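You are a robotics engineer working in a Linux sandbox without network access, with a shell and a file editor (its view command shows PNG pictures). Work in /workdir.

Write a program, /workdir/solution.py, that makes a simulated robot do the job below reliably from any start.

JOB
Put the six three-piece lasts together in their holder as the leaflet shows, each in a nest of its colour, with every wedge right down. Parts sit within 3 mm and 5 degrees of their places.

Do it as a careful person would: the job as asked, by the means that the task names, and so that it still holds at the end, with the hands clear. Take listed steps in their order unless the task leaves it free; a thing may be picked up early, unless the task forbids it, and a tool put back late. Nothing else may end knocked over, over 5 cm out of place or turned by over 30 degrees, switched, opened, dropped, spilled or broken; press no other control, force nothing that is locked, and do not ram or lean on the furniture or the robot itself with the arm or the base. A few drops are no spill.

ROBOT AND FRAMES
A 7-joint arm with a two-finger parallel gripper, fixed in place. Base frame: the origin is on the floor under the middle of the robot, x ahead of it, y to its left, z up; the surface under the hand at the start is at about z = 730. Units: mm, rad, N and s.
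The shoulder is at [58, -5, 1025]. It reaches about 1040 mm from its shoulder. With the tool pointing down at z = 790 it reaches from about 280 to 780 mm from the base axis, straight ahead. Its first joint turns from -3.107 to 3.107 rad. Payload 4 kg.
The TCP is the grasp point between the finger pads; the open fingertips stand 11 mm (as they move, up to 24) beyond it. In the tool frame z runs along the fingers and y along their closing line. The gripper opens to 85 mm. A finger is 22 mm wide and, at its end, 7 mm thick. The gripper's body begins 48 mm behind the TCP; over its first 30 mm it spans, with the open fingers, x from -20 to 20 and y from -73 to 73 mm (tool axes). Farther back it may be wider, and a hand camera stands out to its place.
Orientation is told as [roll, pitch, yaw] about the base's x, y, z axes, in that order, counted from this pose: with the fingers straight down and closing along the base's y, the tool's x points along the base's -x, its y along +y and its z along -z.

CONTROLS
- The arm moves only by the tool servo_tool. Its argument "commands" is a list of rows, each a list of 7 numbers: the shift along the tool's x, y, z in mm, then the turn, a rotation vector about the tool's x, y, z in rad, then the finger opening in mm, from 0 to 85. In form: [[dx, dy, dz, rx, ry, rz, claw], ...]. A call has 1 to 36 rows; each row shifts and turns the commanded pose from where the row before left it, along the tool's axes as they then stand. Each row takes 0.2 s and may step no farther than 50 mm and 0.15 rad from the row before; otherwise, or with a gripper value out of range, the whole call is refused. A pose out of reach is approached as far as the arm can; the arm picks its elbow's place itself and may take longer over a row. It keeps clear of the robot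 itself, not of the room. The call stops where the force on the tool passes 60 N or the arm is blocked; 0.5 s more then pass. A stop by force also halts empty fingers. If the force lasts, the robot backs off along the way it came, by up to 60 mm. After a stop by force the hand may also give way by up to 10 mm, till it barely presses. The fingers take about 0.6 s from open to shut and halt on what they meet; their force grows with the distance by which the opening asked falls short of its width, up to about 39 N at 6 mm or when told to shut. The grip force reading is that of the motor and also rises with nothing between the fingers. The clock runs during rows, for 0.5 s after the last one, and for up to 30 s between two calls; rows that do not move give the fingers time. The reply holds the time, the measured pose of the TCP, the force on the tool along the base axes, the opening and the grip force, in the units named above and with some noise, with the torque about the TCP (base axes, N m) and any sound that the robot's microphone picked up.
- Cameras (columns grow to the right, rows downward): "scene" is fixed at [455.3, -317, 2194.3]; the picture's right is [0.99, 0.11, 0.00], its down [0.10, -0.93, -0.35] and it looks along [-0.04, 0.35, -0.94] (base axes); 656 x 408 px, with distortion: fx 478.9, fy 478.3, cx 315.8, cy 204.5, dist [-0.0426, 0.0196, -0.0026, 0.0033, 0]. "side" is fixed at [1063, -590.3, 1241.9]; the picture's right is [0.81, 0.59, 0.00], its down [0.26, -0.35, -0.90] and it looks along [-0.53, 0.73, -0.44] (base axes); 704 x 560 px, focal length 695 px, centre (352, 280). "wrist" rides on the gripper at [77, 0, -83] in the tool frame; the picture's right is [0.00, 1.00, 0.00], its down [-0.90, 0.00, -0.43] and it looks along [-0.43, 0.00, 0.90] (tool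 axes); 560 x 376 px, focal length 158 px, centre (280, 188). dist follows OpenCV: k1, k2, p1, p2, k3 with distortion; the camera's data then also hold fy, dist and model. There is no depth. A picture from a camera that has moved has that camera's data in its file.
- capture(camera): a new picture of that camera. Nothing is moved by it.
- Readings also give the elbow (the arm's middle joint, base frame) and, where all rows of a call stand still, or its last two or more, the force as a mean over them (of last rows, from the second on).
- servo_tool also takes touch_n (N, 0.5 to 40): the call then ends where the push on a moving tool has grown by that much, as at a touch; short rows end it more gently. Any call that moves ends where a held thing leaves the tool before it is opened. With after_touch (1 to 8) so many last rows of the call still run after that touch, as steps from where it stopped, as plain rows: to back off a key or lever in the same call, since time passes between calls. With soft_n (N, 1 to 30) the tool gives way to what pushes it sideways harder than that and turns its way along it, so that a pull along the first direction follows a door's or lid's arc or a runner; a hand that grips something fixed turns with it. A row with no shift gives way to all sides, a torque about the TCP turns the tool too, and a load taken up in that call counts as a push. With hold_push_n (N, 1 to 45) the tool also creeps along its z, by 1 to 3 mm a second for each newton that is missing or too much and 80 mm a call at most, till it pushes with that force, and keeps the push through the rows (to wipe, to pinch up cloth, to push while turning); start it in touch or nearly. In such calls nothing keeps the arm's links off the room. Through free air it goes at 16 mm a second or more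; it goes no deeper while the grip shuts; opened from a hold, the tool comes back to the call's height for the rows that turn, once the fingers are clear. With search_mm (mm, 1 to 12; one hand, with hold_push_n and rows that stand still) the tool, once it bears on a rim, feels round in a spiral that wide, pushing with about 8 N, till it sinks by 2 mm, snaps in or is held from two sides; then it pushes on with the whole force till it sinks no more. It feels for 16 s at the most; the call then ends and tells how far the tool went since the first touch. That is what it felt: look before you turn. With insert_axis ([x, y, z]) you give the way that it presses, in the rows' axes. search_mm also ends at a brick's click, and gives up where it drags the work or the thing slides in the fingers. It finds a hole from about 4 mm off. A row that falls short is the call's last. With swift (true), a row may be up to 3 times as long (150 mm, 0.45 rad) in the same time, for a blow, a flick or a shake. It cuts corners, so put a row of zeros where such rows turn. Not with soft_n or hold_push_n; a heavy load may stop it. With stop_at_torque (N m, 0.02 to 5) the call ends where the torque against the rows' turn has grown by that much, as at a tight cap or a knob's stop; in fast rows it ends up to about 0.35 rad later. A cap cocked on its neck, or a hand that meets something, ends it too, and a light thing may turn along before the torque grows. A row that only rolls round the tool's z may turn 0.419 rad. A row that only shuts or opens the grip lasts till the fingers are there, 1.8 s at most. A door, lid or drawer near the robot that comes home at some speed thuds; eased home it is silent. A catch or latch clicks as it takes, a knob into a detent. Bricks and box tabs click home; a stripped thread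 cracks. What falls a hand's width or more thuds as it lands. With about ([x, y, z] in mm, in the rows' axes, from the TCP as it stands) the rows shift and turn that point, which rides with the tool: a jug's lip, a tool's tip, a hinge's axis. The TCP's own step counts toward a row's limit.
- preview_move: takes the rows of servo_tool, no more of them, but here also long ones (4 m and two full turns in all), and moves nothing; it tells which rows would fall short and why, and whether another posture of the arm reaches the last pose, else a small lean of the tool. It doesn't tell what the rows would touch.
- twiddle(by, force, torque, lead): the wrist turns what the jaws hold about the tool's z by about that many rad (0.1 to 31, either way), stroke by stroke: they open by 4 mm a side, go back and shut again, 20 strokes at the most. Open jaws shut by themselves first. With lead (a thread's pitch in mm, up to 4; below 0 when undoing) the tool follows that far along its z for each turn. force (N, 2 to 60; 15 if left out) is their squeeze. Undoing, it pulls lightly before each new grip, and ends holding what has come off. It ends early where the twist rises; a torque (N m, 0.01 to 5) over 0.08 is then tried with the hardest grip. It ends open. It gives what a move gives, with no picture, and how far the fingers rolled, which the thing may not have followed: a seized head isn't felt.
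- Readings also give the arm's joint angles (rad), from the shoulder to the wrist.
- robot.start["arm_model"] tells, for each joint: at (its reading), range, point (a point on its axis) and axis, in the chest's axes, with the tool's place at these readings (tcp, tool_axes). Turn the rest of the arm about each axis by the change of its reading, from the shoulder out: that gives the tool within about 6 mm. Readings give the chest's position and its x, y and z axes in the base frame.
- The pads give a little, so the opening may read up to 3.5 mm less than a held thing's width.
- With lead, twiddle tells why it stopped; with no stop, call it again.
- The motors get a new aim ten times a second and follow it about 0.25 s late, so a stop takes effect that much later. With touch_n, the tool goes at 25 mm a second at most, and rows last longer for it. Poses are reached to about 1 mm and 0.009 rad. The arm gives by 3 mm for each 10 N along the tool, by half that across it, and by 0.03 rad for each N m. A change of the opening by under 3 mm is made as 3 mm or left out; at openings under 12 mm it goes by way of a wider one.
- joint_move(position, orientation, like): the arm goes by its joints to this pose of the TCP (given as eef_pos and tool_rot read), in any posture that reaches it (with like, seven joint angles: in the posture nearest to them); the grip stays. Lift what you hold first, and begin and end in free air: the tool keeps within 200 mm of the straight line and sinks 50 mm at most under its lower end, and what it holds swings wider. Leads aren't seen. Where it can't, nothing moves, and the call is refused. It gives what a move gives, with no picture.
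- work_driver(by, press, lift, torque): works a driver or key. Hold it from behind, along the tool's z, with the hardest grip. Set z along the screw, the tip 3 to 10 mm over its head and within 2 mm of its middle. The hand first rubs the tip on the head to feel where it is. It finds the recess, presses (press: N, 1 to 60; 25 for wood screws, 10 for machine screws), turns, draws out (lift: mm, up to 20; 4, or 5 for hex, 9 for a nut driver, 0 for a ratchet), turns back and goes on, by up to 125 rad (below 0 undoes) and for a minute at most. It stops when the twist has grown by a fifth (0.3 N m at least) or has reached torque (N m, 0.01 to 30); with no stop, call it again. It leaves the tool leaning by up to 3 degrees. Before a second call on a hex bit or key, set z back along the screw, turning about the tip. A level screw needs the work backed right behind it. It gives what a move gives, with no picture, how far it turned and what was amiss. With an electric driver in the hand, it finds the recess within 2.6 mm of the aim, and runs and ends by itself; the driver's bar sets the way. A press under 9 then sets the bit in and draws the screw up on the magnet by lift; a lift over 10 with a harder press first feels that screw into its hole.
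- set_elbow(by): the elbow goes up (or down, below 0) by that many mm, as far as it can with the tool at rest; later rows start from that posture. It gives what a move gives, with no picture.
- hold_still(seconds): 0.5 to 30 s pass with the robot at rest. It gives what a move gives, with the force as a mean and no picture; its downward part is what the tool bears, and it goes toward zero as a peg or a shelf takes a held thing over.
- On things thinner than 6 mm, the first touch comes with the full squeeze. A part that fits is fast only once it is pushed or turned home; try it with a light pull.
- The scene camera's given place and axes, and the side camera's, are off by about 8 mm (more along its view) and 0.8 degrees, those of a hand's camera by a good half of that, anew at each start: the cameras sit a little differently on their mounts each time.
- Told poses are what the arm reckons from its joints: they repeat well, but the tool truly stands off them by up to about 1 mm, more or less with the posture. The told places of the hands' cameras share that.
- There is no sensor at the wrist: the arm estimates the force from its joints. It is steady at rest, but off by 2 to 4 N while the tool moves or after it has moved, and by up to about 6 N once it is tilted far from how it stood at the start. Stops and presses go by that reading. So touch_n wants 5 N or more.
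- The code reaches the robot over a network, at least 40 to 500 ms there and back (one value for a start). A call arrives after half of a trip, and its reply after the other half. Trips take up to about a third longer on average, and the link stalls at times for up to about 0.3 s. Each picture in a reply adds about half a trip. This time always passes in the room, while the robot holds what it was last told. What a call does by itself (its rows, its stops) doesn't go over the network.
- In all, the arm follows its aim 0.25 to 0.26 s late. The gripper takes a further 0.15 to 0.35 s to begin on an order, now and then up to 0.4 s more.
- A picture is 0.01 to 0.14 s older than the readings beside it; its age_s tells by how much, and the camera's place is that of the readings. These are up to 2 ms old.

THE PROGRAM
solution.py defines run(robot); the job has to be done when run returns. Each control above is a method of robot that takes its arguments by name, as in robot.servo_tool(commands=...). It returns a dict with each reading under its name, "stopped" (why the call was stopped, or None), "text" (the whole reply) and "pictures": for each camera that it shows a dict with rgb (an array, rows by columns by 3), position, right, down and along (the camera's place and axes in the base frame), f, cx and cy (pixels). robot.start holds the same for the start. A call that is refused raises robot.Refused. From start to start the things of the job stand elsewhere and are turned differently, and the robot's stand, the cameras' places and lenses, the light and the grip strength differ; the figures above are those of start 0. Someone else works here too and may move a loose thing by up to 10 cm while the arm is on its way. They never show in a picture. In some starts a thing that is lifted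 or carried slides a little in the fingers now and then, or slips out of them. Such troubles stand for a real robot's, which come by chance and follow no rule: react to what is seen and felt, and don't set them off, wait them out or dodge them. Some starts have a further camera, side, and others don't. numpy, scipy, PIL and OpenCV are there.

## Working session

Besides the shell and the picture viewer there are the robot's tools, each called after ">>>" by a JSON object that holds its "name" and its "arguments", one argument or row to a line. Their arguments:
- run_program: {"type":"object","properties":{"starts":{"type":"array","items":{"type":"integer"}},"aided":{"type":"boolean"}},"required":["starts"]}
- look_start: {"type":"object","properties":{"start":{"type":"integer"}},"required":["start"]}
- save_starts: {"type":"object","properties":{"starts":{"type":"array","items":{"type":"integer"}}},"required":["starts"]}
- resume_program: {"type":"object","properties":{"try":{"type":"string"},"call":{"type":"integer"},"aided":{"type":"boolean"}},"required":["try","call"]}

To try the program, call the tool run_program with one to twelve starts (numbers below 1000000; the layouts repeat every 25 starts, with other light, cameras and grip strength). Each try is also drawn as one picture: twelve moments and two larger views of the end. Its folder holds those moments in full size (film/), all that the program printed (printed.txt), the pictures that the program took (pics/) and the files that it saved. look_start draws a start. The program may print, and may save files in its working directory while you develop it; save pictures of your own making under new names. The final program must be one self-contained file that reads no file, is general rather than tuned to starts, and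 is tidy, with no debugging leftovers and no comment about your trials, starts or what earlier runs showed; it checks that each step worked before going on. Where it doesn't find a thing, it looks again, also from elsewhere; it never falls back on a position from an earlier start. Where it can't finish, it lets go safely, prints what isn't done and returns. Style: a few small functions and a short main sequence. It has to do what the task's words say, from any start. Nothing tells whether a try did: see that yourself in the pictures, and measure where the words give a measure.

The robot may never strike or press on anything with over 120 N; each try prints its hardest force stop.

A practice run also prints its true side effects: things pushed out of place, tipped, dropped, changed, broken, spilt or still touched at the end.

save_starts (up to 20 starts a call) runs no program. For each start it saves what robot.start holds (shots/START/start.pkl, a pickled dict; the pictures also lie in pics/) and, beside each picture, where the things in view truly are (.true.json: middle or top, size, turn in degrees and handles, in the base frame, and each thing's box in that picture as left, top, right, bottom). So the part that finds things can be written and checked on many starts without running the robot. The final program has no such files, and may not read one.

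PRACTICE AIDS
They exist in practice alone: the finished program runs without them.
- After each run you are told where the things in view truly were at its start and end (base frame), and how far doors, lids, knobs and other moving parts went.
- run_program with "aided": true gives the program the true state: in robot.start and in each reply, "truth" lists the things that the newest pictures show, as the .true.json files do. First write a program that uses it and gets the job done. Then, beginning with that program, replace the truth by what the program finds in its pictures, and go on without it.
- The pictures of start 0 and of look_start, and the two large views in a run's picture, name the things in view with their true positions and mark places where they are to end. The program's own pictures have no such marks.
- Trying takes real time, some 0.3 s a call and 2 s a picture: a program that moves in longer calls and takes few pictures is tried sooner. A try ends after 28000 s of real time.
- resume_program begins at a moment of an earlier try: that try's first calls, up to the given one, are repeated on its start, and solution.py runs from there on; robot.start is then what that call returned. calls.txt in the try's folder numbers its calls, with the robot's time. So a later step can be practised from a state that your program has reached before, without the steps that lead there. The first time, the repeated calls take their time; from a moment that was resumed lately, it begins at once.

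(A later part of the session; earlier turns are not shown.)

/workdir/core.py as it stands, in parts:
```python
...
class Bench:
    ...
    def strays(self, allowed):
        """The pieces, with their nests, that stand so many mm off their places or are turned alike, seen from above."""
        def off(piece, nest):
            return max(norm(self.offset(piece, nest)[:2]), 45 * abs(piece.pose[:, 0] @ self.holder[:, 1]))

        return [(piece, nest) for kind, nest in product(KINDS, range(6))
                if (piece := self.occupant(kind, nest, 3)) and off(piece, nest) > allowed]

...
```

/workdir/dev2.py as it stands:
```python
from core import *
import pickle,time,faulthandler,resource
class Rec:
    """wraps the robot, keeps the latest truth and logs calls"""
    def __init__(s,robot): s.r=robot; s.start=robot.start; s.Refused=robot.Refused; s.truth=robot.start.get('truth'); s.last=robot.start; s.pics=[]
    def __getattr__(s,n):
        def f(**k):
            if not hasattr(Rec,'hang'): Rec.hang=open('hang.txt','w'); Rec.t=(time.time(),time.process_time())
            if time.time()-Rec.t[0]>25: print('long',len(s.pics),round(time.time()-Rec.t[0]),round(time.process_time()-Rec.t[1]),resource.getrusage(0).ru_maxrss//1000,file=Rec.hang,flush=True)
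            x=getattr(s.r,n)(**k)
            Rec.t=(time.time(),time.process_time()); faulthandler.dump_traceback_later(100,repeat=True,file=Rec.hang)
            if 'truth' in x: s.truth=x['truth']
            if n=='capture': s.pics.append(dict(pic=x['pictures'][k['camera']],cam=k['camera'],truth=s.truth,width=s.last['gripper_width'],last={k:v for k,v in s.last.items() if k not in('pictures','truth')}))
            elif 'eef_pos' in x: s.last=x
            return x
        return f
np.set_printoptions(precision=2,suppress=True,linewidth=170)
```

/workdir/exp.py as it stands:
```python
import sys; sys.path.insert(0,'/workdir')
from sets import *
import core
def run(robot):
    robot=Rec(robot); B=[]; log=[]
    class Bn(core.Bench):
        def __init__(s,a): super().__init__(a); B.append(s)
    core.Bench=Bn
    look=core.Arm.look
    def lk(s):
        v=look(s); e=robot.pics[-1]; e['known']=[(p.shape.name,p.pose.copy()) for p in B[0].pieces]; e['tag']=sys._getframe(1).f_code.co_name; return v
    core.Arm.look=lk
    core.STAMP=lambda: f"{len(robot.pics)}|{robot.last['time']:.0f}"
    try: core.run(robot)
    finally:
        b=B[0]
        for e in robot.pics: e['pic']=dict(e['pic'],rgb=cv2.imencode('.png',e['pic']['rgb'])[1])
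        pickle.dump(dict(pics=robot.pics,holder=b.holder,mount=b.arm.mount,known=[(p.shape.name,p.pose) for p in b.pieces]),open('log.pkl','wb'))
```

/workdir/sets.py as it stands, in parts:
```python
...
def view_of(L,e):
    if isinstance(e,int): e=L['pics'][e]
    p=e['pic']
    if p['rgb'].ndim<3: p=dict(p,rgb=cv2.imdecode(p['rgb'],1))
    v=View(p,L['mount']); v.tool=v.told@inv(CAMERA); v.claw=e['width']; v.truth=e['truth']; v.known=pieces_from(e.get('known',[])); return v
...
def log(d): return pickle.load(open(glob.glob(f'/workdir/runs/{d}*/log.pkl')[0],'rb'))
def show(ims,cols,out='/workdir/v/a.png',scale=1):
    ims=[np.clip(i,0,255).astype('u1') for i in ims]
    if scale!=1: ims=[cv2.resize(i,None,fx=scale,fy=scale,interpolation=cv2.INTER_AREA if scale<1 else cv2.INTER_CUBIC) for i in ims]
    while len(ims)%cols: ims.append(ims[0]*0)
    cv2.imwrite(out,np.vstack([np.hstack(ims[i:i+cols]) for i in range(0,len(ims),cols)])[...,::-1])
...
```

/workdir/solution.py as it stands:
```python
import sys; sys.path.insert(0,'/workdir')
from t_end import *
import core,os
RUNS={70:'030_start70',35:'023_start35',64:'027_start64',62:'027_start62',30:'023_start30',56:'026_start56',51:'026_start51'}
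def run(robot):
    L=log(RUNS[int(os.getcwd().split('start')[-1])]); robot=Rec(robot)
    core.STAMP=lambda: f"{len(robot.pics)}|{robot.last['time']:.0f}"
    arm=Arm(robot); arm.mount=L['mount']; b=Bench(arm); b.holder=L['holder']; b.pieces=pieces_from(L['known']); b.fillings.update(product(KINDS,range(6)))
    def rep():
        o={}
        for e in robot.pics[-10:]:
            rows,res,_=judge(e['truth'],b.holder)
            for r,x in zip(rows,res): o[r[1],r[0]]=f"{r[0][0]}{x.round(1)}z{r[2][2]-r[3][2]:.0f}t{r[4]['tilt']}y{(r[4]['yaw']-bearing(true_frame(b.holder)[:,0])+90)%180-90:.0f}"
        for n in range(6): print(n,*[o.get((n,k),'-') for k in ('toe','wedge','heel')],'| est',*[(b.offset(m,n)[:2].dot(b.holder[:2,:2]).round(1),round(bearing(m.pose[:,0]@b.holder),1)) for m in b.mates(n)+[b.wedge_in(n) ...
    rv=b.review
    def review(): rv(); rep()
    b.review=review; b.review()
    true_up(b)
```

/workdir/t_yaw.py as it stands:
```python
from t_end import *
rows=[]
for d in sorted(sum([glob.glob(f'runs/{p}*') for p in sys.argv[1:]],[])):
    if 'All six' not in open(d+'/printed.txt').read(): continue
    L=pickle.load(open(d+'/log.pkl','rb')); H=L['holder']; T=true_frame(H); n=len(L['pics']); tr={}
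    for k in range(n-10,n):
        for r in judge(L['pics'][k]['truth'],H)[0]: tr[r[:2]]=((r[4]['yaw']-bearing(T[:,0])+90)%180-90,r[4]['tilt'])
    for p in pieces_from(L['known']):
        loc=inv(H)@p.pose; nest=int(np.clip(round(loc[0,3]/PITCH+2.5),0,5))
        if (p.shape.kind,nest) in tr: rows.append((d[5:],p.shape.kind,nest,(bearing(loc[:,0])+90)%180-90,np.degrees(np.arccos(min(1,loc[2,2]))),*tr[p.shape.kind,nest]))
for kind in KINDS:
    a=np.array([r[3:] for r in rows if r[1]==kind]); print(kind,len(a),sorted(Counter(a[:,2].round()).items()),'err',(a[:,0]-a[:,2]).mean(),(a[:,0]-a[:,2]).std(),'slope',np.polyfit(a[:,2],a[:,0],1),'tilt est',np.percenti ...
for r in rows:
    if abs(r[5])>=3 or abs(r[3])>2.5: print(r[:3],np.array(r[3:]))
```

>>> {"name": "resume_program", "arguments": {
  "try": "030_start70",
  "call": 666,
  "aided": true
}}

```text
start 70: the program ran to its end; ended at 1069 s after 49 calls; force stops 0; side effects: none; picture: runs/035_start70/film.png
truly, at the start (base frame, mm): left last toe middle [194.0, 646.0, 756.0], turned 104.0 degrees; last heel middle [909.0, 29.0, 765.0], turned 68.0 degrees; last wedge middle [520.0, 109.0, 772.0], turned -48.0 degrees; right last toe middle [795.0, 75.0, 765.0], turned -47.0 degrees; last heel middle [189.0, 530.0, 765.0], turned -8.0 degrees; last wedge middle [336.0, 272.0, 772.0], turned -46.0 degrees; left last toe middle [908.0, -106.0, 758.0], turned -179.0 degrees; last heel middle [252.0, 276.0, 767.0], turned 108.0 degrees; last wedge middle [368.0, 148.0, 774.0], turned -50.0 degrees; right last toe middle [274.0, 445.0, 767.0], turned -40.0 degrees; last heel middle [580.0, -65.0, 767.0], turned 117.0 degrees; last wedge middle [585.0, 34.0, 774.0], turned -67.0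 degrees; left last toe middle [755.0, -31.0, 769.0], turned 69.0 degrees; last heel middle [197.0, 319.0, 769.0], turned -20.0 degrees; last wedge middle [390.0, 70.0, 776.0], turned -138.0 degrees; right last toe middle [310.0, 558.0, 769.0], turned 63.0 degrees
truly, at the end (base frame, mm): left last toe middle [422.0, 437.0, 781.0], turned -43.0 degrees; last heel middle [373.0, 389.0, 781.0], turned -47.0 degrees; last wedge middle [393.0, 408.0, 788.0], turned -44.0 degrees; right last toe middle [479.0, 380.0, 781.0], turned -45.0 degrees; last heel middle [433.0, 332.0, 781.0], turned -45.0 degrees; last wedge middle [451.0, 351.0, 788.0], turned -45.0 degrees; left last toe middle [540.0, 322.0, 783.0], turned -45.0 degrees; last heel middle [489.0, 272.0, 783.0], turned -46.0 degrees; last wedge middle [509.0, 291.0, 790.0], turned -45.0 degrees; right last toe middle [598.0, 265.0, 783.0], turned -45.0 degrees; last heel middle [546.0, 212.0, 783.0], turned -46.0 degrees; last wedge middle [567.0, 233.0, 790.0], turned -43.0 degrees; left last toe middle [658.0, 205.0, 785.0], turned -45.0 degrees; last heel middle [604.0, 151.0, 785.0], turned -45.0 degrees; last wedge middle [625.0, 173.0, 792.0], turned -45.0 degrees; right last toe middle [716.0, 146.0, 785.0], turned -45.0 degrees
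0 t[1.6 0.7]z0t0y1 w[1.3 0.5]z0t1y0 h[-0.2 -1.5]z0t0y-5 | est (array([0.5, 1.5]), np.float64(1.0)) (array([-0.6, -1.3]), np.float64(-3.9)) (array([0.4, 0.4]), np.float64(-1.0))
1 t[-0.2  0.7]z0t0y0 w[0.1 0.5]z0t1y0 h[0.8 0.6]z0t0y0 | est (array([-0.3,  1.5]), np.float64(-0.1)) (array([0.1, 0.2]), np.float64(1.2)) (array([-0. ,  1.7]), np.float64(-0.9))
2 t[0.  1.1]z1t0y0 w[0.4 0. ]z1t0y0 h[-0.3  0.4]z1t0y-1 | est (array([0. , 1.8]), np.float64(0.1)) (array([-0.5, -0.3]), np.float64(-0.2)) (array([0.2, 0.7]), np.float64(0.9))
3 t[-1.   1.8]z1t0y0 w[-0.7  0. ]z1t1y2 h[-0.7 -1.7]z1t0y-1 | est (array([-0.7,  1.7]), np.float64(1.1)) (array([-0.2, -1.3]), np.float64(0.9)) (array([-0.4,  0.7]), np.float64(1.8))
4 t[-0.1 -0.2]z1t0y0 w[-0.4 -0.3]z1t0y0 h[ 0.3 -0.6]z1t0y0 | est (array([-0.1,  1. ]), np.float64(0.4)) (array([ 0.1, -0.7]), np.float64(0.2)) (array([ 0.3, -0.2]), np.float64(0.8))
5 t[ 0.3 -0.9]z1t0y0 - - | est (array([0.3, 0.3]), np.float64(-0.2)) (array([ 0.9, -1.5]), np.float64(1.2)) (array([ 0.5, -0.7]), np.float64(0.7))
0 t[1.6 0.7]z0t0y2 w[ 2.  -0.2]z0t1y1 h[ 1.3 -1.5]z0t0y-2 | est (array([0.8, 1.4]), np.float64(1.4)) (array([ 1. , -0.9]), np.float64(-2.2)) (array([0.9, 0.5]), np.float64(0.1))
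1 t[-0.2  0.7]z0t0y0 w[0.1 0.5]z0t1y0 h[0.8 0.6]z0t0y0 | est (array([-0.3,  1.6]), np.float64(0.2)) (array([0.1, 0.4]), np.float64(0.7)) (array([-0.1,  1.6]), np.float64(-0.6))
2 t[0.  1.1]z1t0y0 w[0.4 0. ]z1t0y0 h[-0.3  0.4]z1t0y-1 | est (array([-0.2,  1.8]), np.float64(0.6)) (array([-0.4, -0.2]), np.float64(-0.0)) (array([0.1, 0.6]), np.float64(1.1))
3 t[-1.   1.8]z1t0y0 w[-0.7  0. ]z1t1y2 h[-0.7 -1.7]z1t0y-1 | est (array([-0.7,  1.9]), np.float64(1.2)) (array([-0.3, -1.5]), np.float64(0.3)) (array([-0.4,  0.5]), np.float64(1.9))
4 t[-0.1 -0.2]z1t0y0 w[-0.4 -0.3]z1t0y0 h[ 0.3 -0.6]z1t0y0 | est (array([0. , 0.9]), np.float64(0.3)) (array([-0. , -0.7]), np.float64(-0.2)) (array([ 0.3, -0.3]), np.float64(1.3))
5 t[ 0.3 -0.9]z1t0y0 - - | est (array([0.4, 0.1]), np.float64(-0.1)) (array([ 1. , -1.5]), np.float64(0.9)) (array([ 0.4, -0.7]), np.float64(0.7))
```

```bash
cd /workdir && cp exp.py solution.py
```

```text
(no output)
```

>>> {"name": "run_program", "arguments": {
  "starts": [201,235,256,72,73,74],
  "aided": true
}}

```text
start 201: the program ran to its end; ended at 921 s after 515 calls; force stops 0; side effects: none; picture: runs/036_start201/film.png
truly, at the start (base frame, mm): left last toe middle [722.0, 455.0, 765.0], turned -163.0 degrees; last heel middle [741.0, -319.0, 765.0], turned 98.0 degrees; last wedge middle [525.0, 42.0, 772.0], turned -145.0 degrees; right last toe middle [472.0, -386.0, 756.0], turned 165.0 degrees; last heel middle [468.0, 590.0, 756.0], turned 74.0 degrees; last wedge middle [530.0, 255.0, 772.0], turned -91.0 degrees; left last toe middle [556.0, -208.0, 767.0], turned 14.0 degrees; last heel middle [548.0, 325.0, 767.0], turned 67.0 degrees; last wedge middle [465.0, 145.0, 774.0], turned -95.0 degrees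; right last toe middle [566.0, 538.0, 767.0], turned 145.0 degrees; last heel middle [416.0, -143.0, 767.0], turned -140.0 degrees; last wedge middle [536.0, -25.0, 774.0], turned 22.0 degrees; left last toe middle [662.0, -405.0, 760.0], turned -64.0 degrees; last heel middle [418.0, 452.0, 769.0], turned -155.0 degrees; last wedge middle [465.0, 65.0, 776.0], turned -86.0 degrees; right last toe middle [543.0, 422.0, 769.0], turned -73.0 degrees
truly, at the end (base frame, mm): left last toe middle [708.0, 312.0, 781.0], turned -92.0 degrees; last heel middle [640.0, 313.0, 781.0], turned -90.0 degrees; last wedge middle [667.0, 313.0, 788.0], turned -91.0 degrees; right last toe middle [708.0, 230.0, 781.0], turned -88.0 degrees; last heel middle [640.0, 229.0, 781.0], turned -90.0 degrees; last wedge middle [666.0, 228.0, 788.0], turned -90.0 degrees; left last toe middle [709.0, 145.0, 783.0], turned -89.0 degrees; last heel middle [636.0, 146.0, 783.0], turned -90.0 degrees; last wedge middle [665.0, 146.0, 790.0], turned -91.0 degrees; right last toe middle [709.0, 64.0, 783.0], turned -90.0 degrees; last heel middle [637.0, 63.0, 783.0], turned -89.0 degrees; last wedge middle [666.0, 63.0, 790.0], turned 90.0 degrees; left last toe middle [711.0, -20.0, 785.0], turned -90.0 degrees; last heel middle [634.0, -20.0, 785.0], turned -90.0 degrees; last wedge middle [665.0, -102.0, 792.0], turned -90.0 degrees; right last toe middle [712.0, -101.0, 785.0], turned -90.0 degrees
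All six lasts are in their nests.

start 235: the program ran to its end; ended at 1071 s after 629 calls; force stops 0; side effects: none; picture: runs/036_start235/film.png
truly, at the start (base frame, mm): left last toe middle [44.0, 529.0, 756.0], turned 134.0 degrees; last heel middle [835.0, -54.0, 756.0], turned 130.0 degrees; last wedge middle [495.0, 184.0, 772.0], turned -45.0 degrees; right last toe middle [793.0, -146.0, 756.0], turned -73.0 degrees; last heel middle [165.0, 491.0, 765.0], turned 1.0 degrees; last wedge middle [304.0, 345.0, 772.0], turned 19.0 degrees; left last toe middle [916.0, 12.0, 758.0], turned 139.0 degrees; last heel middle [221.0, 387.0, 767.0], turned 177.0 degrees; last wedge middle [368.0, 219.0, 774.0], turned -50.0 degrees; right last toe middle [247.0, 658.0, 767.0], turned 75.0 degrees; last heel middle [738.0, -195.0, 748.0], turned 54.0 degrees; last wedge middle [517.0, 111.0, 774.0], turned -45.0 degrees; left last toe middle [620.0, -35.0, 769.0], turned 113.0 degrees; last heel middle [201.0, 581.0, 769.0], turned 47.0 degrees; last wedge middle [424.0, 163.0, 776.0], turned -41.0 degrees; right last toe middle [265.0, 525.0, 769.0], turned -158.0 degrees
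truly, at the end (base frame, mm): left last toe middle [421.0, 508.0, 781.0], turned -46.0 degrees; last heel middle [433.0, 403.0, 781.0], turned -44.0 degrees; last wedge middle [392.0, 480.0, 788.0], turned -46.0 degrees; right last toe middle [479.0, 451.0, 781.0], turned -45.0 degrees; last heel middle [373.0, 462.0, 781.0], turned -46.0 degrees; last wedge middle [451.0, 422.0, 788.0], turned -44.0 degrees; left last toe middle [540.0, 393.0, 783.0], turned -44.0 degrees; last heel middle [546.0, 283.0, 783.0], turned -46.0 degrees; last wedge middle [566.0, 303.0, 790.0], turned -47.0 degrees; right last toe middle [597.0, 333.0, 783.0], turned -46.0 degrees; last heel middle [489.0, 343.0, 783.0], turned -44.0 degrees; last wedge middle [509.0, 363.0, 790.0], turned -44.0 degrees; left last toe middle [657.0, 276.0, 785.0], turned -44.0 degrees; last heel middle [662.0, 163.0, 785.0], turned -48.0 degrees; last wedge middle [684.0, 184.0, 792.0], turned -45.0 degrees; right last toe middle [716.0, 217.0, 785.0], turned -45.0 degrees
The green left toe was not moved as planned: things are not where they were.
All six lasts are in their nests.

start 256: the program ran to its end; ended at 1082 s after 589 calls; force stops 0; side effects: none; picture: runs/036_start256/film.png
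truly, at the start (base frame, mm): left last toe middle [90.0, 552.0, 760.0], turned 25.0 degrees; last heel middle [987.0, 48.0, 756.0], turned -69.0 degrees; last wedge middle [530.0, 219.0, 772.0], turned -45.0 degrees; right last toe middle [831.0, 181.0, 765.0], turned -47.0 degrees; last heel middle [262.0, 602.0, 765.0], turned 89.0 degrees; last wedge middle [375.0, 396.0, 772.0], turned 86.0 degrees; left last toe middle [780.0, -47.0, 767.0], turned -114.0 degrees; last heel middle [268.0, 352.0, 767.0], turned 98.0 degrees; last wedge middle [389.0, 257.0, 774.0], turned -6.0 degrees; right last toe middle [229.0, 450.0, 767.0], turned -52.0 degrees; last heel middle [563.0, 39.0, 767.0], turned -175.0 degrees; last wedge middle [552.0, 149.0, 774.0], turned 69.0 degrees; left last toe middle [706.0, 24.0, 769.0], turned -79.0 degrees; last heel middle [194.0, 738.0, 760.0], turned -139.0 degrees; last wedge middle [460.0, 198.0, 776.0], turned -41.0 degrees; right last toe middle [396.0, 638.0, 769.0], turned -42.0 degrees
truly, at the end (base frame, mm): left last toe middle [457.0, 544.0, 781.0], turned -45.0 degrees; last heel middle [409.0, 496.0, 781.0], turned -45.0 degrees; last wedge middle [428.0, 515.0, 788.0], turned -45.0 degrees; right last toe middle [514.0, 486.0, 781.0], turned -45.0 degrees; last heel middle [467.0, 438.0, 781.0], turned -45.0 degrees; last wedge middle [486.0, 457.0, 788.0], turned 135.0 degrees; left last toe middle [576.0, 427.0, 783.0], turned -45.0 degrees; last heel middle [525.0, 377.0, 783.0], turned -45.0 degrees; last wedge middle [545.0, 397.0, 790.0], turned -44.0 degrees; right last toe middle [633.0, 369.0, 783.0], turned -45.0 degrees; last heel middle [583.0, 318.0, 783.0], turned -45.0 degrees; last wedge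 middle [603.0, 338.0, 790.0], turned 135.0 degrees; left last toe middle [695.0, 312.0, 785.0], turned -44.0 degrees; last heel middle [641.0, 257.0, 785.0], turned -44.0 degrees; last wedge middle [720.0, 222.0, 792.0], turned -46.0 degrees; right last toe middle [752.0, 255.0, 785.0], turned -46.0 degrees
The yellow right toe was not moved as planned: it is not seen where it was set down.
The yellow left toe was not moved as planned: it is not seen where it was set down.
The blue right toe was not moved as planned: it is not seen where it was set down.
The blue right toe was not moved as planned: things are not where they were.
All six lasts are in their nests.

start 72: the program ran to its end; ended at 782 s after 538 calls; force stops 0; side effects: none; picture: runs/036_start72/film.png
truly, at the start (base frame, mm): left last toe middle [147.0, 689.0, 756.0], turned 36.0 degrees; last heel middle [652.0, 33.0, 765.0], turned 32.0 degrees; last wedge middle [520.0, 160.0, 772.0], turned 150.0 degrees; right last toe middle [732.0, 78.0, 765.0], turned -132.0 degrees; last heel middle [195.0, 442.0, 765.0], turned -167.0 degrees; last wedge middle [371.0, 378.0, 772.0], turned -46.0 degrees; left last toe middle [870.0, 77.0, 767.0], turned 175.0 degrees; last heel middle [317.0, 349.0, 767.0], turned -22.0 degrees; last wedge middle [403.0, 254.0, 774.0], turned -50.0 degrees; right last toe middle [251.0, 501.0, 767.0], turned 20.0 degrees; last heel middle [616.0, 86.0, 767.0], turned -43.0 degrees; last wedge middle [613.0, 162.0, 774.0], turned -124.0 degrees; left last toe middle [798.0, -131.0, 760.0], turned 108.0 degrees; last heel middle [108.0, 503.0, 769.0], turned -164.0 degrees; last wedge middle [460.0, 198.0, 776.0], turned -41.0 degrees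; right last toe middle [396.0, 638.0, 769.0], turned -42.0 degrees
truly, at the end (base frame, mm): left last toe middle [456.0, 543.0, 781.0], turned -45.0 degrees; last heel middle [408.0, 497.0, 781.0], turned -45.0 degrees; last wedge middle [427.0, 515.0, 788.0], turned 135.0 degrees; right last toe middle [515.0, 486.0, 781.0], turned -45.0 degrees; last heel middle [467.0, 438.0, 781.0], turned -45.0 degrees; last wedge middle [486.0, 457.0, 788.0], turned -45.0 degrees; left last toe middle [575.0, 428.0, 783.0], turned -44.0 degrees; last heel middle [524.0, 377.0, 783.0], turned -44.0 degrees; last wedge middle [603.0, 339.0, 790.0], turned -45.0 degrees; right last toe middle [633.0, 370.0, 783.0], turned -45.0 degrees; last heel middle [583.0, 319.0, 783.0], turned -45.0 degrees; last wedge middle [544.0, 397.0, 790.0], turned -44.0 degrees; left last toe middle [695.0, 311.0, 785.0], turned -45.0 degrees; last heel middle [699.0, 199.0, 785.0], turned -45.0 degrees; last wedge middle [720.0, 221.0, 792.0], turned -45.0 degrees; right last toe middle [752.0, 254.0, 785.0], turned -45.0 degrees
The blue heel was not moved as planned: things are not where they were.
All six lasts are in their nests.

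start 73: the program ran to its end; ended at 1221 s after 705 calls; force stops 0; side effects: none; picture: runs/036_start73/film.png
truly, at the start (base frame, mm): left last toe middle [292.0, 680.0, 760.0], turned -54.0 degrees; last heel middle [733.0, -112.0, 765.0], turned 91.0 degrees; last wedge middle [555.0, 152.0, 772.0], turned 6.0 degrees; right last toe middle [917.0, -79.0, 756.0], turned 70.0 degrees; last heel middle [121.0, 551.0, 756.0], turned -113.0 degrees; last wedge middle [372.0, 339.0, 772.0], turned 116.0 degrees; left last toe middle [982.0, -7.0, 758.0], turned -66.0 degrees; last heel middle [258.0, 293.0, 767.0], turned -71.0 degrees; last wedge middle [403.0, 184.0, 774.0], turned -50.0 degrees; right last toe middle [251.0, 435.0, 767.0], turned -1.0 degrees; last heel middle [498.0, 74.0, 767.0], turned -9.0 degrees; last wedge middle [590.0, 21.0, 774.0], turned -34.0 degrees; left last toe middle [826.0, 10.0, 769.0], turned 18.0 degrees; last heel middle [78.0, 509.0, 751.0], turned 33.0 degrees; last wedge middle [460.0, 127.0, 776.0], turned -41.0 degrees; right last toe middle [329.0, 513.0, 769.0], turned -50.0 degrees
truly, at the end (base frame, mm): left last toe middle [456.0, 473.0, 781.0], turned -45.0 degrees; last heel middle [469.0, 367.0, 781.0], turned -43.0 degrees; last wedge middle [428.0, 445.0, 788.0], turned -45.0 degrees; right last toe middle [515.0, 416.0, 781.0], turned -43.0 degrees; last heel middle [409.0, 426.0, 781.0], turned -45.0 degrees; last wedge middle [487.0, 386.0, 788.0], turned 137.0 degrees; left last toe middle [574.0, 357.0, 783.0], turned -45.0 degrees; last heel middle [583.0, 248.0, 783.0], turned -46.0 degrees; last wedge middle [603.0, 269.0, 790.0], turned -45.0 degrees;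 right last toe middle [633.0, 300.0, 783.0], turned -45.0 degrees; last heel middle [523.0, 307.0, 783.0], turned -44.0 degrees; last wedge middle [543.0, 327.0, 790.0], turned -45.0 degrees; left last toe middle [694.0, 241.0, 785.0], turned -45.0 degrees; last heel middle [640.0, 187.0, 785.0], turned -45.0 degrees; last wedge middle [661.0, 208.0, 792.0], turned -45.0 degrees; right last toe middle [753.0, 183.0, 785.0], turned -43.0 degrees
The green heel was not moved as planned: it slipped.
The green heel was not moved as planned: it slipped.
The yellow wedge was not moved as planned: it slipped.
All six lasts are in their nests.

start 74: the program ran to its end; ended at 921 s after 532 calls; force stops 0; side effects: none; picture: runs/036_start74/film.png
truly, at the start (base frame, mm): left last toe middle [261.0, 599.0, 765.0], turned -94.0 degrees; last heel middle [997.0, 3.0, 756.0], turned 39.0 degrees; last wedge middle [551.0, 134.0, 772.0], turned -71.0 degrees; right last toe middle [834.0, -31.0, 765.0], turned -69.0 degrees; last heel middle [204.0, 669.0, 756.0], turned -7.0 degrees; last wedge middle [371.0, 308.0, 772.0], turned -46.0 degrees; left last toe middle [846.0, 126.0, 767.0], turned 157.0 degrees; last heel middle [264.0, 259.0, 767.0], turned -25.0 degrees; last wedge middle [403.0, 184.0, 774.0], turned -50.0 degrees; right last toe middle [281.0, 444.0, 767.0], turned 117.0 degrees; last heel middle [575.0, -47.0, 767.0], turned 138.0 degrees; last wedge middle [583.0, 73.0, 774.0], turned -134.0 degrees; left last toe middle [744.0, 21.0, 769.0], turned -46.0 degrees; last heel middle [137.0, 423.0, 769.0], turned -109.0 degrees; last wedge middle [442.0, 90.0, 776.0], turned 67.0 degrees; right last toe middle [396.0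, 567.0, 769.0], turned -42.0 degrees
truly, at the end (base frame, mm): left last toe middle [457.0, 473.0, 781.0], turned -46.0 degrees; last heel middle [410.0, 426.0, 781.0], turned -45.0 degrees; last wedge middle [428.0, 445.0, 788.0], turned -45.0 degrees; right last toe middle [515.0, 416.0, 781.0], turned -45.0 degrees; last heel middle [468.0, 368.0, 781.0], turned -45.0 degrees; last wedge middle [486.0, 387.0, 788.0], turned -45.0 degrees; left last toe middle [576.0, 357.0, 783.0], turned -44.0 degrees; last heel middle [582.0, 249.0, 783.0], turned -43.0 degrees; last wedge middle [544.0, 327.0, 790.0], turned -44.0 degrees; right last toe middle [633.0, 300.0, 783.0], turned -46.0 degrees; last heel middle [524.0, 306.0, 783.0], turned -44.0 degrees; last wedge middle [602.0, 269.0, 790.0], turned -46.0 degrees; left last toe middle [695.0, 241.0, 785.0], turned -46.0 degrees; last heel middle [698.0, 129.0, 785.0], turned -45.0 degrees; last wedge middle [719.0, 150.0, 792.0], turned 135.0 degrees; right last toe middle [752.0, 183.0, 785.0], turned -45.0 degrees
All six lasts are in their nests.
```

```bash
cd /workdir; export OMP_NUM_THREADS=1 OPENBLAS_NUM_THREADS=1; python3 t_end.py 036 | head -6; python3 t_yaw.py 036; for d in runs/036*; do echo $d; grep -h "stray\|!!\|lost\|stop \|elbow" $d/notes.txt | cut -c1-150; grep -c ">>" $d/notes.txt; done
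```

```text
036_start201 worst ('toe', 5) [-1.73  1.55] dz [] tilt [(('wedge', 0), 1), (('wedge', 1), 1), (('wedge', 2), 1), (('wedge', 3), 1)]
036_start235 worst ('heel', 3) [-0.91 -1.48] dz [] tilt [(('wedge', 1), 1)]
036_start256 worst ('toe', 5) [-1.3   1.61] dz [] tilt [(('wedge', 1), 1)]
036_start72 worst ('toe', 4) [1.06 0.9 ] dz [] tilt [(('wedge', 1), 1)]
036_start73 worst ('heel', 1) [1.55 0.78] dz [] tilt [(('wedge', 2), 1)]
036_start74 worst ('toe', 3) [-1.    1.29] dz [] tilt [(('wedge', 2), 1)]
toe 36 [(np.float64(-2.0), 1), (np.float64(-1.0), 6), (np.float64(-0.0), 20), (np.float64(1.0), 6), (np.float64(2.0), 3)] err 0.004985841365288716 0.718941395188263 slope [0.67 0.04] tilt est [0.18 0.33 0.6 ]
heel 30 [(np.float64(-3.0), 1), (np.float64(-1.0), 3), (np.float64(-0.0), 17), (np.float64(1.0), 7), (np.float64(2.0), 2)] err 0.19850700663982318 0.6867938125197494 slope [0.66 0.26] tilt est [0.21 0.44 0.54]
wedge 30 [(np.float64(-2.0), 1), (np.float64(-1.0), 5), (np.float64(-0.0), 18), (np.float64(1.0), 5), (np.float64(2.0), 1)] err 0.36315648135075806 1.0502483240022829 slope [0.01 0.36] tilt est [0.14 0.34 0.64]
('036_start235', 'heel', 5) [-1.99  0.54 -3.    0.  ]
runs/036_start201
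68|348 elbow [-0.2 1.0 0.5 0.9 -0.2 1.3 -1.8]
21
runs/036_start235
50|216 !! things are not where they were
54|228 lost green left toe 0.02 [49.3 534.2 747.1]
189|986 stray yellow right toe 3 [-0.9 2.2 -0.2] True
191|1009 stray blue left toe 4 [0.3 2.4 -0.7] True
193|1023 stray blue right toe 5 [-0.3 2.3 -0.5] True
27
runs/036_start256
46|211 !! it is not seen where it was set down
55|252 !! it is not seen where it was set down
69|323 !! it is not seen where it was set down
74|338 !! things are not where they were
182|1019 stray yellow heel 2 [0.9 -2.5 -0.3] True
23
runs/036_start72
86|351 !! things are not where they were
90|359 lost blue heel 0.04 [687.5 -68.7 766.7]
164|729 stray blue heel 5 [1.6 -1.7 -1.0] True
22
runs/036_start73
102|470 stop stopped in row 10: the held thing left the tool; the command [-172.2 86.3 0.3] 34.30 [-1.5 0.1 -1.0] [1.1 0.7 -0.0 1.5 0.0 1.0 -0.9]
102|470 !! it slipped
131|653 stop stopped in row 8: the held thing left the tool; the commande [-30.6 36.8 0.4] 5.44 [-0.5 -0.8 1.0] [0.8 0.8 -0.4 1.2 0.3 1.1 -0.3]
131|653 !! it slipped
146|746 elbow [0.8 1.1 -0.0 1.0 -0.8 1.5 2.1]
200|1077 stop stopped in row 3: the held thing left the tool; the commande [0.1 0.4 -0.1] 0.19 [-0.6 -1.8 -1.8] [0.2 0.7 0.3 1.5 -0.2 1.0 1.4]
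201|1077 !! it slipped
30
runs/036_start74
22
```

View /workdir/runs/036_start256/film.png

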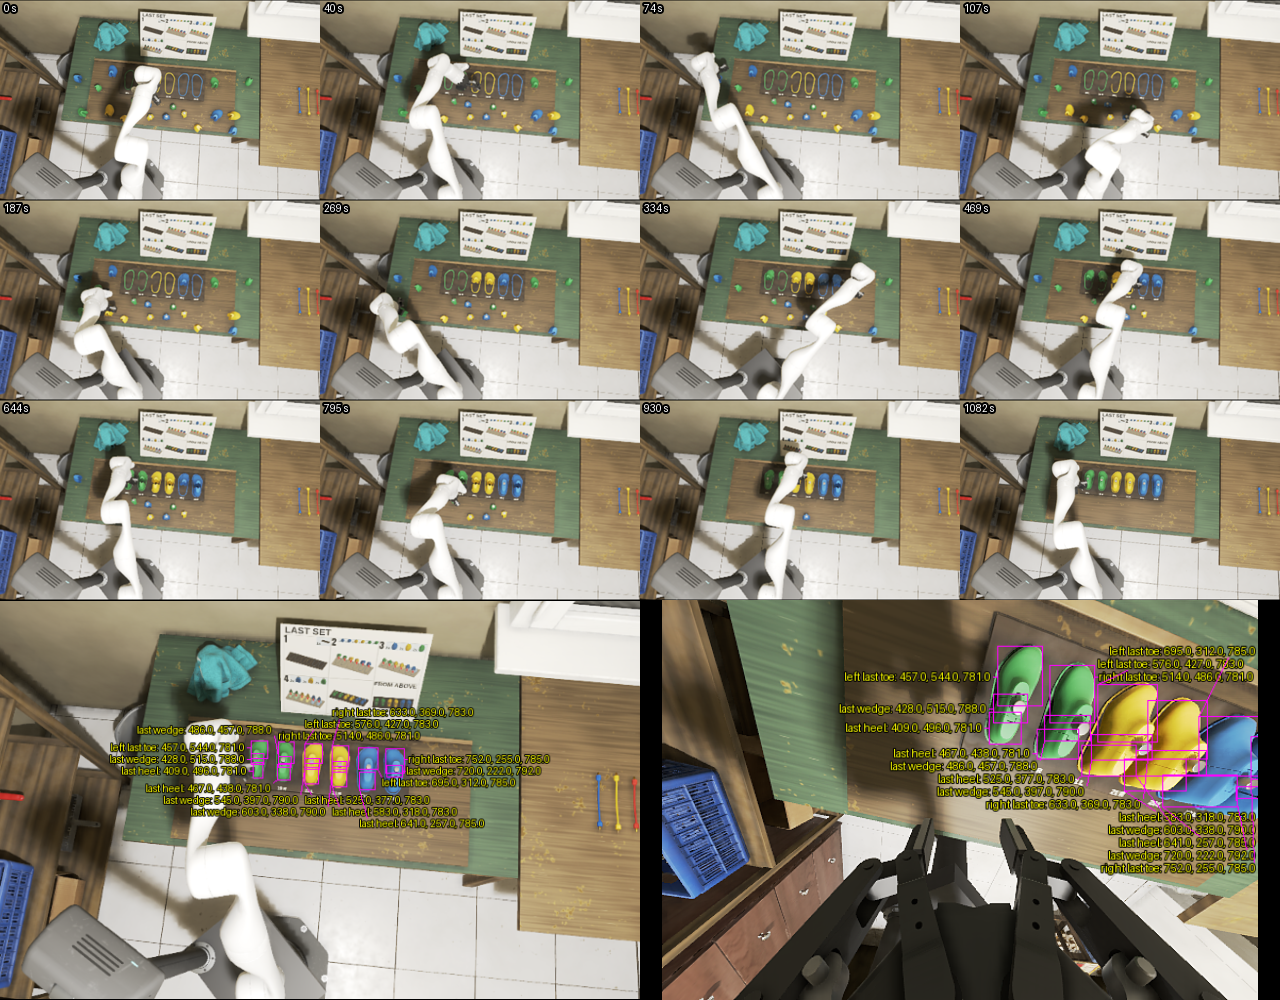

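```bash
cd /workdir && export OMP_NUM_THREADS=1 OPENBLAS_NUM_THREADS=1; grep -h "conf\|!!\|pre \|>>\|review\|new" runs/036_start256/notes.txt | cut -c1-130 | sed -n 1,42p; grep -h review runs/036_start256/notes.txt | tail -2; cat > t_a.py <<'E'
from sets import *
L=log('036_start256'); ims=[]
for k in (45,54,68,73):
    v=view_of(L,k); ims.append(v.rgb)
show(ims,2)
E
python3 t_a.py
```

```text
36|120 >> blue left toe nest 4 [697.8 23.4 759.6] lean 0.26 0.01 [659.4 279.8] up 1.00 1.00 c 3.60
37|157 pre 0.76 [0.3 0.1 -0.6] 0.07 False
41|181 conf 0.72 [-0.0 1.6 -0.0] 0.70
41|181 >> yellow right toe nest 3 [223.4 447.0 757.9] lean 0.98 0.01 [601.4 339.4] up 1.00 1.00 c 6.00
42|187 pre 0.63 [-0.1 0.1 -0.2] 0.14 False
46|211 conf 0.37 [0.1 0.5 0.0] 0.28
46|211 !! it is not seen where it was set down
50|221 >> yellow left toe nest 2 [772.9 -42.7 758.4] lean 5.52 5.01 [542.5 398.1] up 1.00 1.00 c 6.84
51|227 pre 0.81 [0.2 -0.4 0.1] 0.31 False
55|252 conf 0.36 [0.1 0.6 0.0] 0.20
55|252 !! it is not seen where it was set down
59|263 >> green left toe nest 0 [92.2 546.6 753.3] lean 6.18 15.01 [425.5 516.3] up 0.98 1.00 c 6.17
60|270 pre 0.82 [0.0 -0.3 0.1] 0.13 False
64|294 conf 0.58 [-0.1 1.8 -0.0] 0.33
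64|294 >> blue right toe nest 5 [390.5 633.8 759.1] lean 5.18 5.01 [718.2 221.1] up 1.00 1.00 c 7.77
65|298 pre 0.64 [-0.2 -0.2 -0.5] 0.18 False
69|323 conf 0.31 [-0.1 2.7 -0.0] 0.14
69|323 !! it is not seen where it was set down
73|334 >> blue right toe nest 5 [746.0 250.5 774.3] lean 5.16 5.01 [718.2 221.1] up 1.00 1.00 c 7.77
74|338 pre 0.29 [0.0 0.3 -0.1] 0.07 False
74|338 !! things are not where they were
78|349 new 17 ((blue right toe 0.83 [746.2 250.2 774.7] 1.00))
78|349 >> green right toe nest 1 [825.8 177.4 755.8] lean 19.99 20.01 [484.4 457.6] up 1.00 1.00 c 9.40
79|355 pre 0.77 [-0.4 0.6 0.1] 0.21 False
83|379 conf 0.80 [0.6 1.3 -0.0] 0.61
83|379 >> blue right toe nest 5 [746.2 250.2 774.7] lean 5.13 5.01 [718.2 221.1] up 1.00 1.00 c 7.77
84|384 pre 0.50 [-0.1 0.2 0.0] 0.07 False
88|406 conf 0.54 [0.2 1.7 -0.0] 0.79
98|434 review ((0.72 0.54) (0.76 0.30) (0.74 0.62) (0.77 0.21) (0.78 0.53) (0.80 0.42))
98|434 >> yellow heel nest 3 [562.3 37.9 763.6] lean 0.28 0.01 [601.4 339.4] up 1.00 1.00 c 1.29
99|444 pre 0.82 [-0.5 -0.4 0.3] 0.16 False
103|470 conf 0.60 [0.0 -0.8 0.0] 1.04
103|470 >> yellow heel nest 2 [265.1 353.2 763.7] lean 0.88 0.01 [542.5 398.1] up 1.00 1.00 c 1.29
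104|478 pre 0.83 [-0.4 -0.5 0.3] 0.14 False
108|505 conf 0.60 [0.6 -0.3 0.0] 0.72
108|505 >> green heel nest 1 [257.7 603.9 760.2] lean 0.98 0.01 [484.4 457.6] up 1.00 1.00 c 1.41
109|512 pre 0.78 [1.4 -0.8 1.1] 0.32 False
113|538 conf 0.54 [-0.5 0.9 -0.0] 0.61
113|538 >> blue heel nest 5 [711.2 -104.8 765.3] lean 0.27 0.01 [718.2 221.1] up 1.00 1.00 c 1.33
114|549 pre 0.78 [-1.1 0.2 0.1] 0.22 False
118|578 conf 0.69 [0.4 0.4 -0.0] 0.24
118|578 >> green heel nest None [987.9 49.1 753.7] lean 44.69 45.00 [279.8 581.8] up 1.00 1.00 c 1.80
182|1019 review ((0.74 0.66) (0.81 0.47) (0.78 0.56) (0.81 0.36) (0.76 0.77) (0.81 0.68) (0.74 0.48) (0.67 0.31) (0.75 0.89) (0.76 0.50) (0.73 0.73) (0.77 0.42) (0.58 -0.41) (0.56 -0.40) (0.59 -0.25) (0.56 -0.28) (0.60 -0.33) (0.60 -0.58))
194|1071 review ((0.73 0.62) (0.83 0.48) (0.71 0.66) (0.81 0.42) (0.80 0.81) (0.80 0.70) (0.73 0.40) (0.64 0.27) (0.75 0.36) (0.75 0.44) (0.68 0.74) (0.71 0.37) (0.56 -0.36) (0.57 -0.33) (0.56 -0.23) (0.54 -0.27) (0.57 -0.27) (0.56 -0.60))
```

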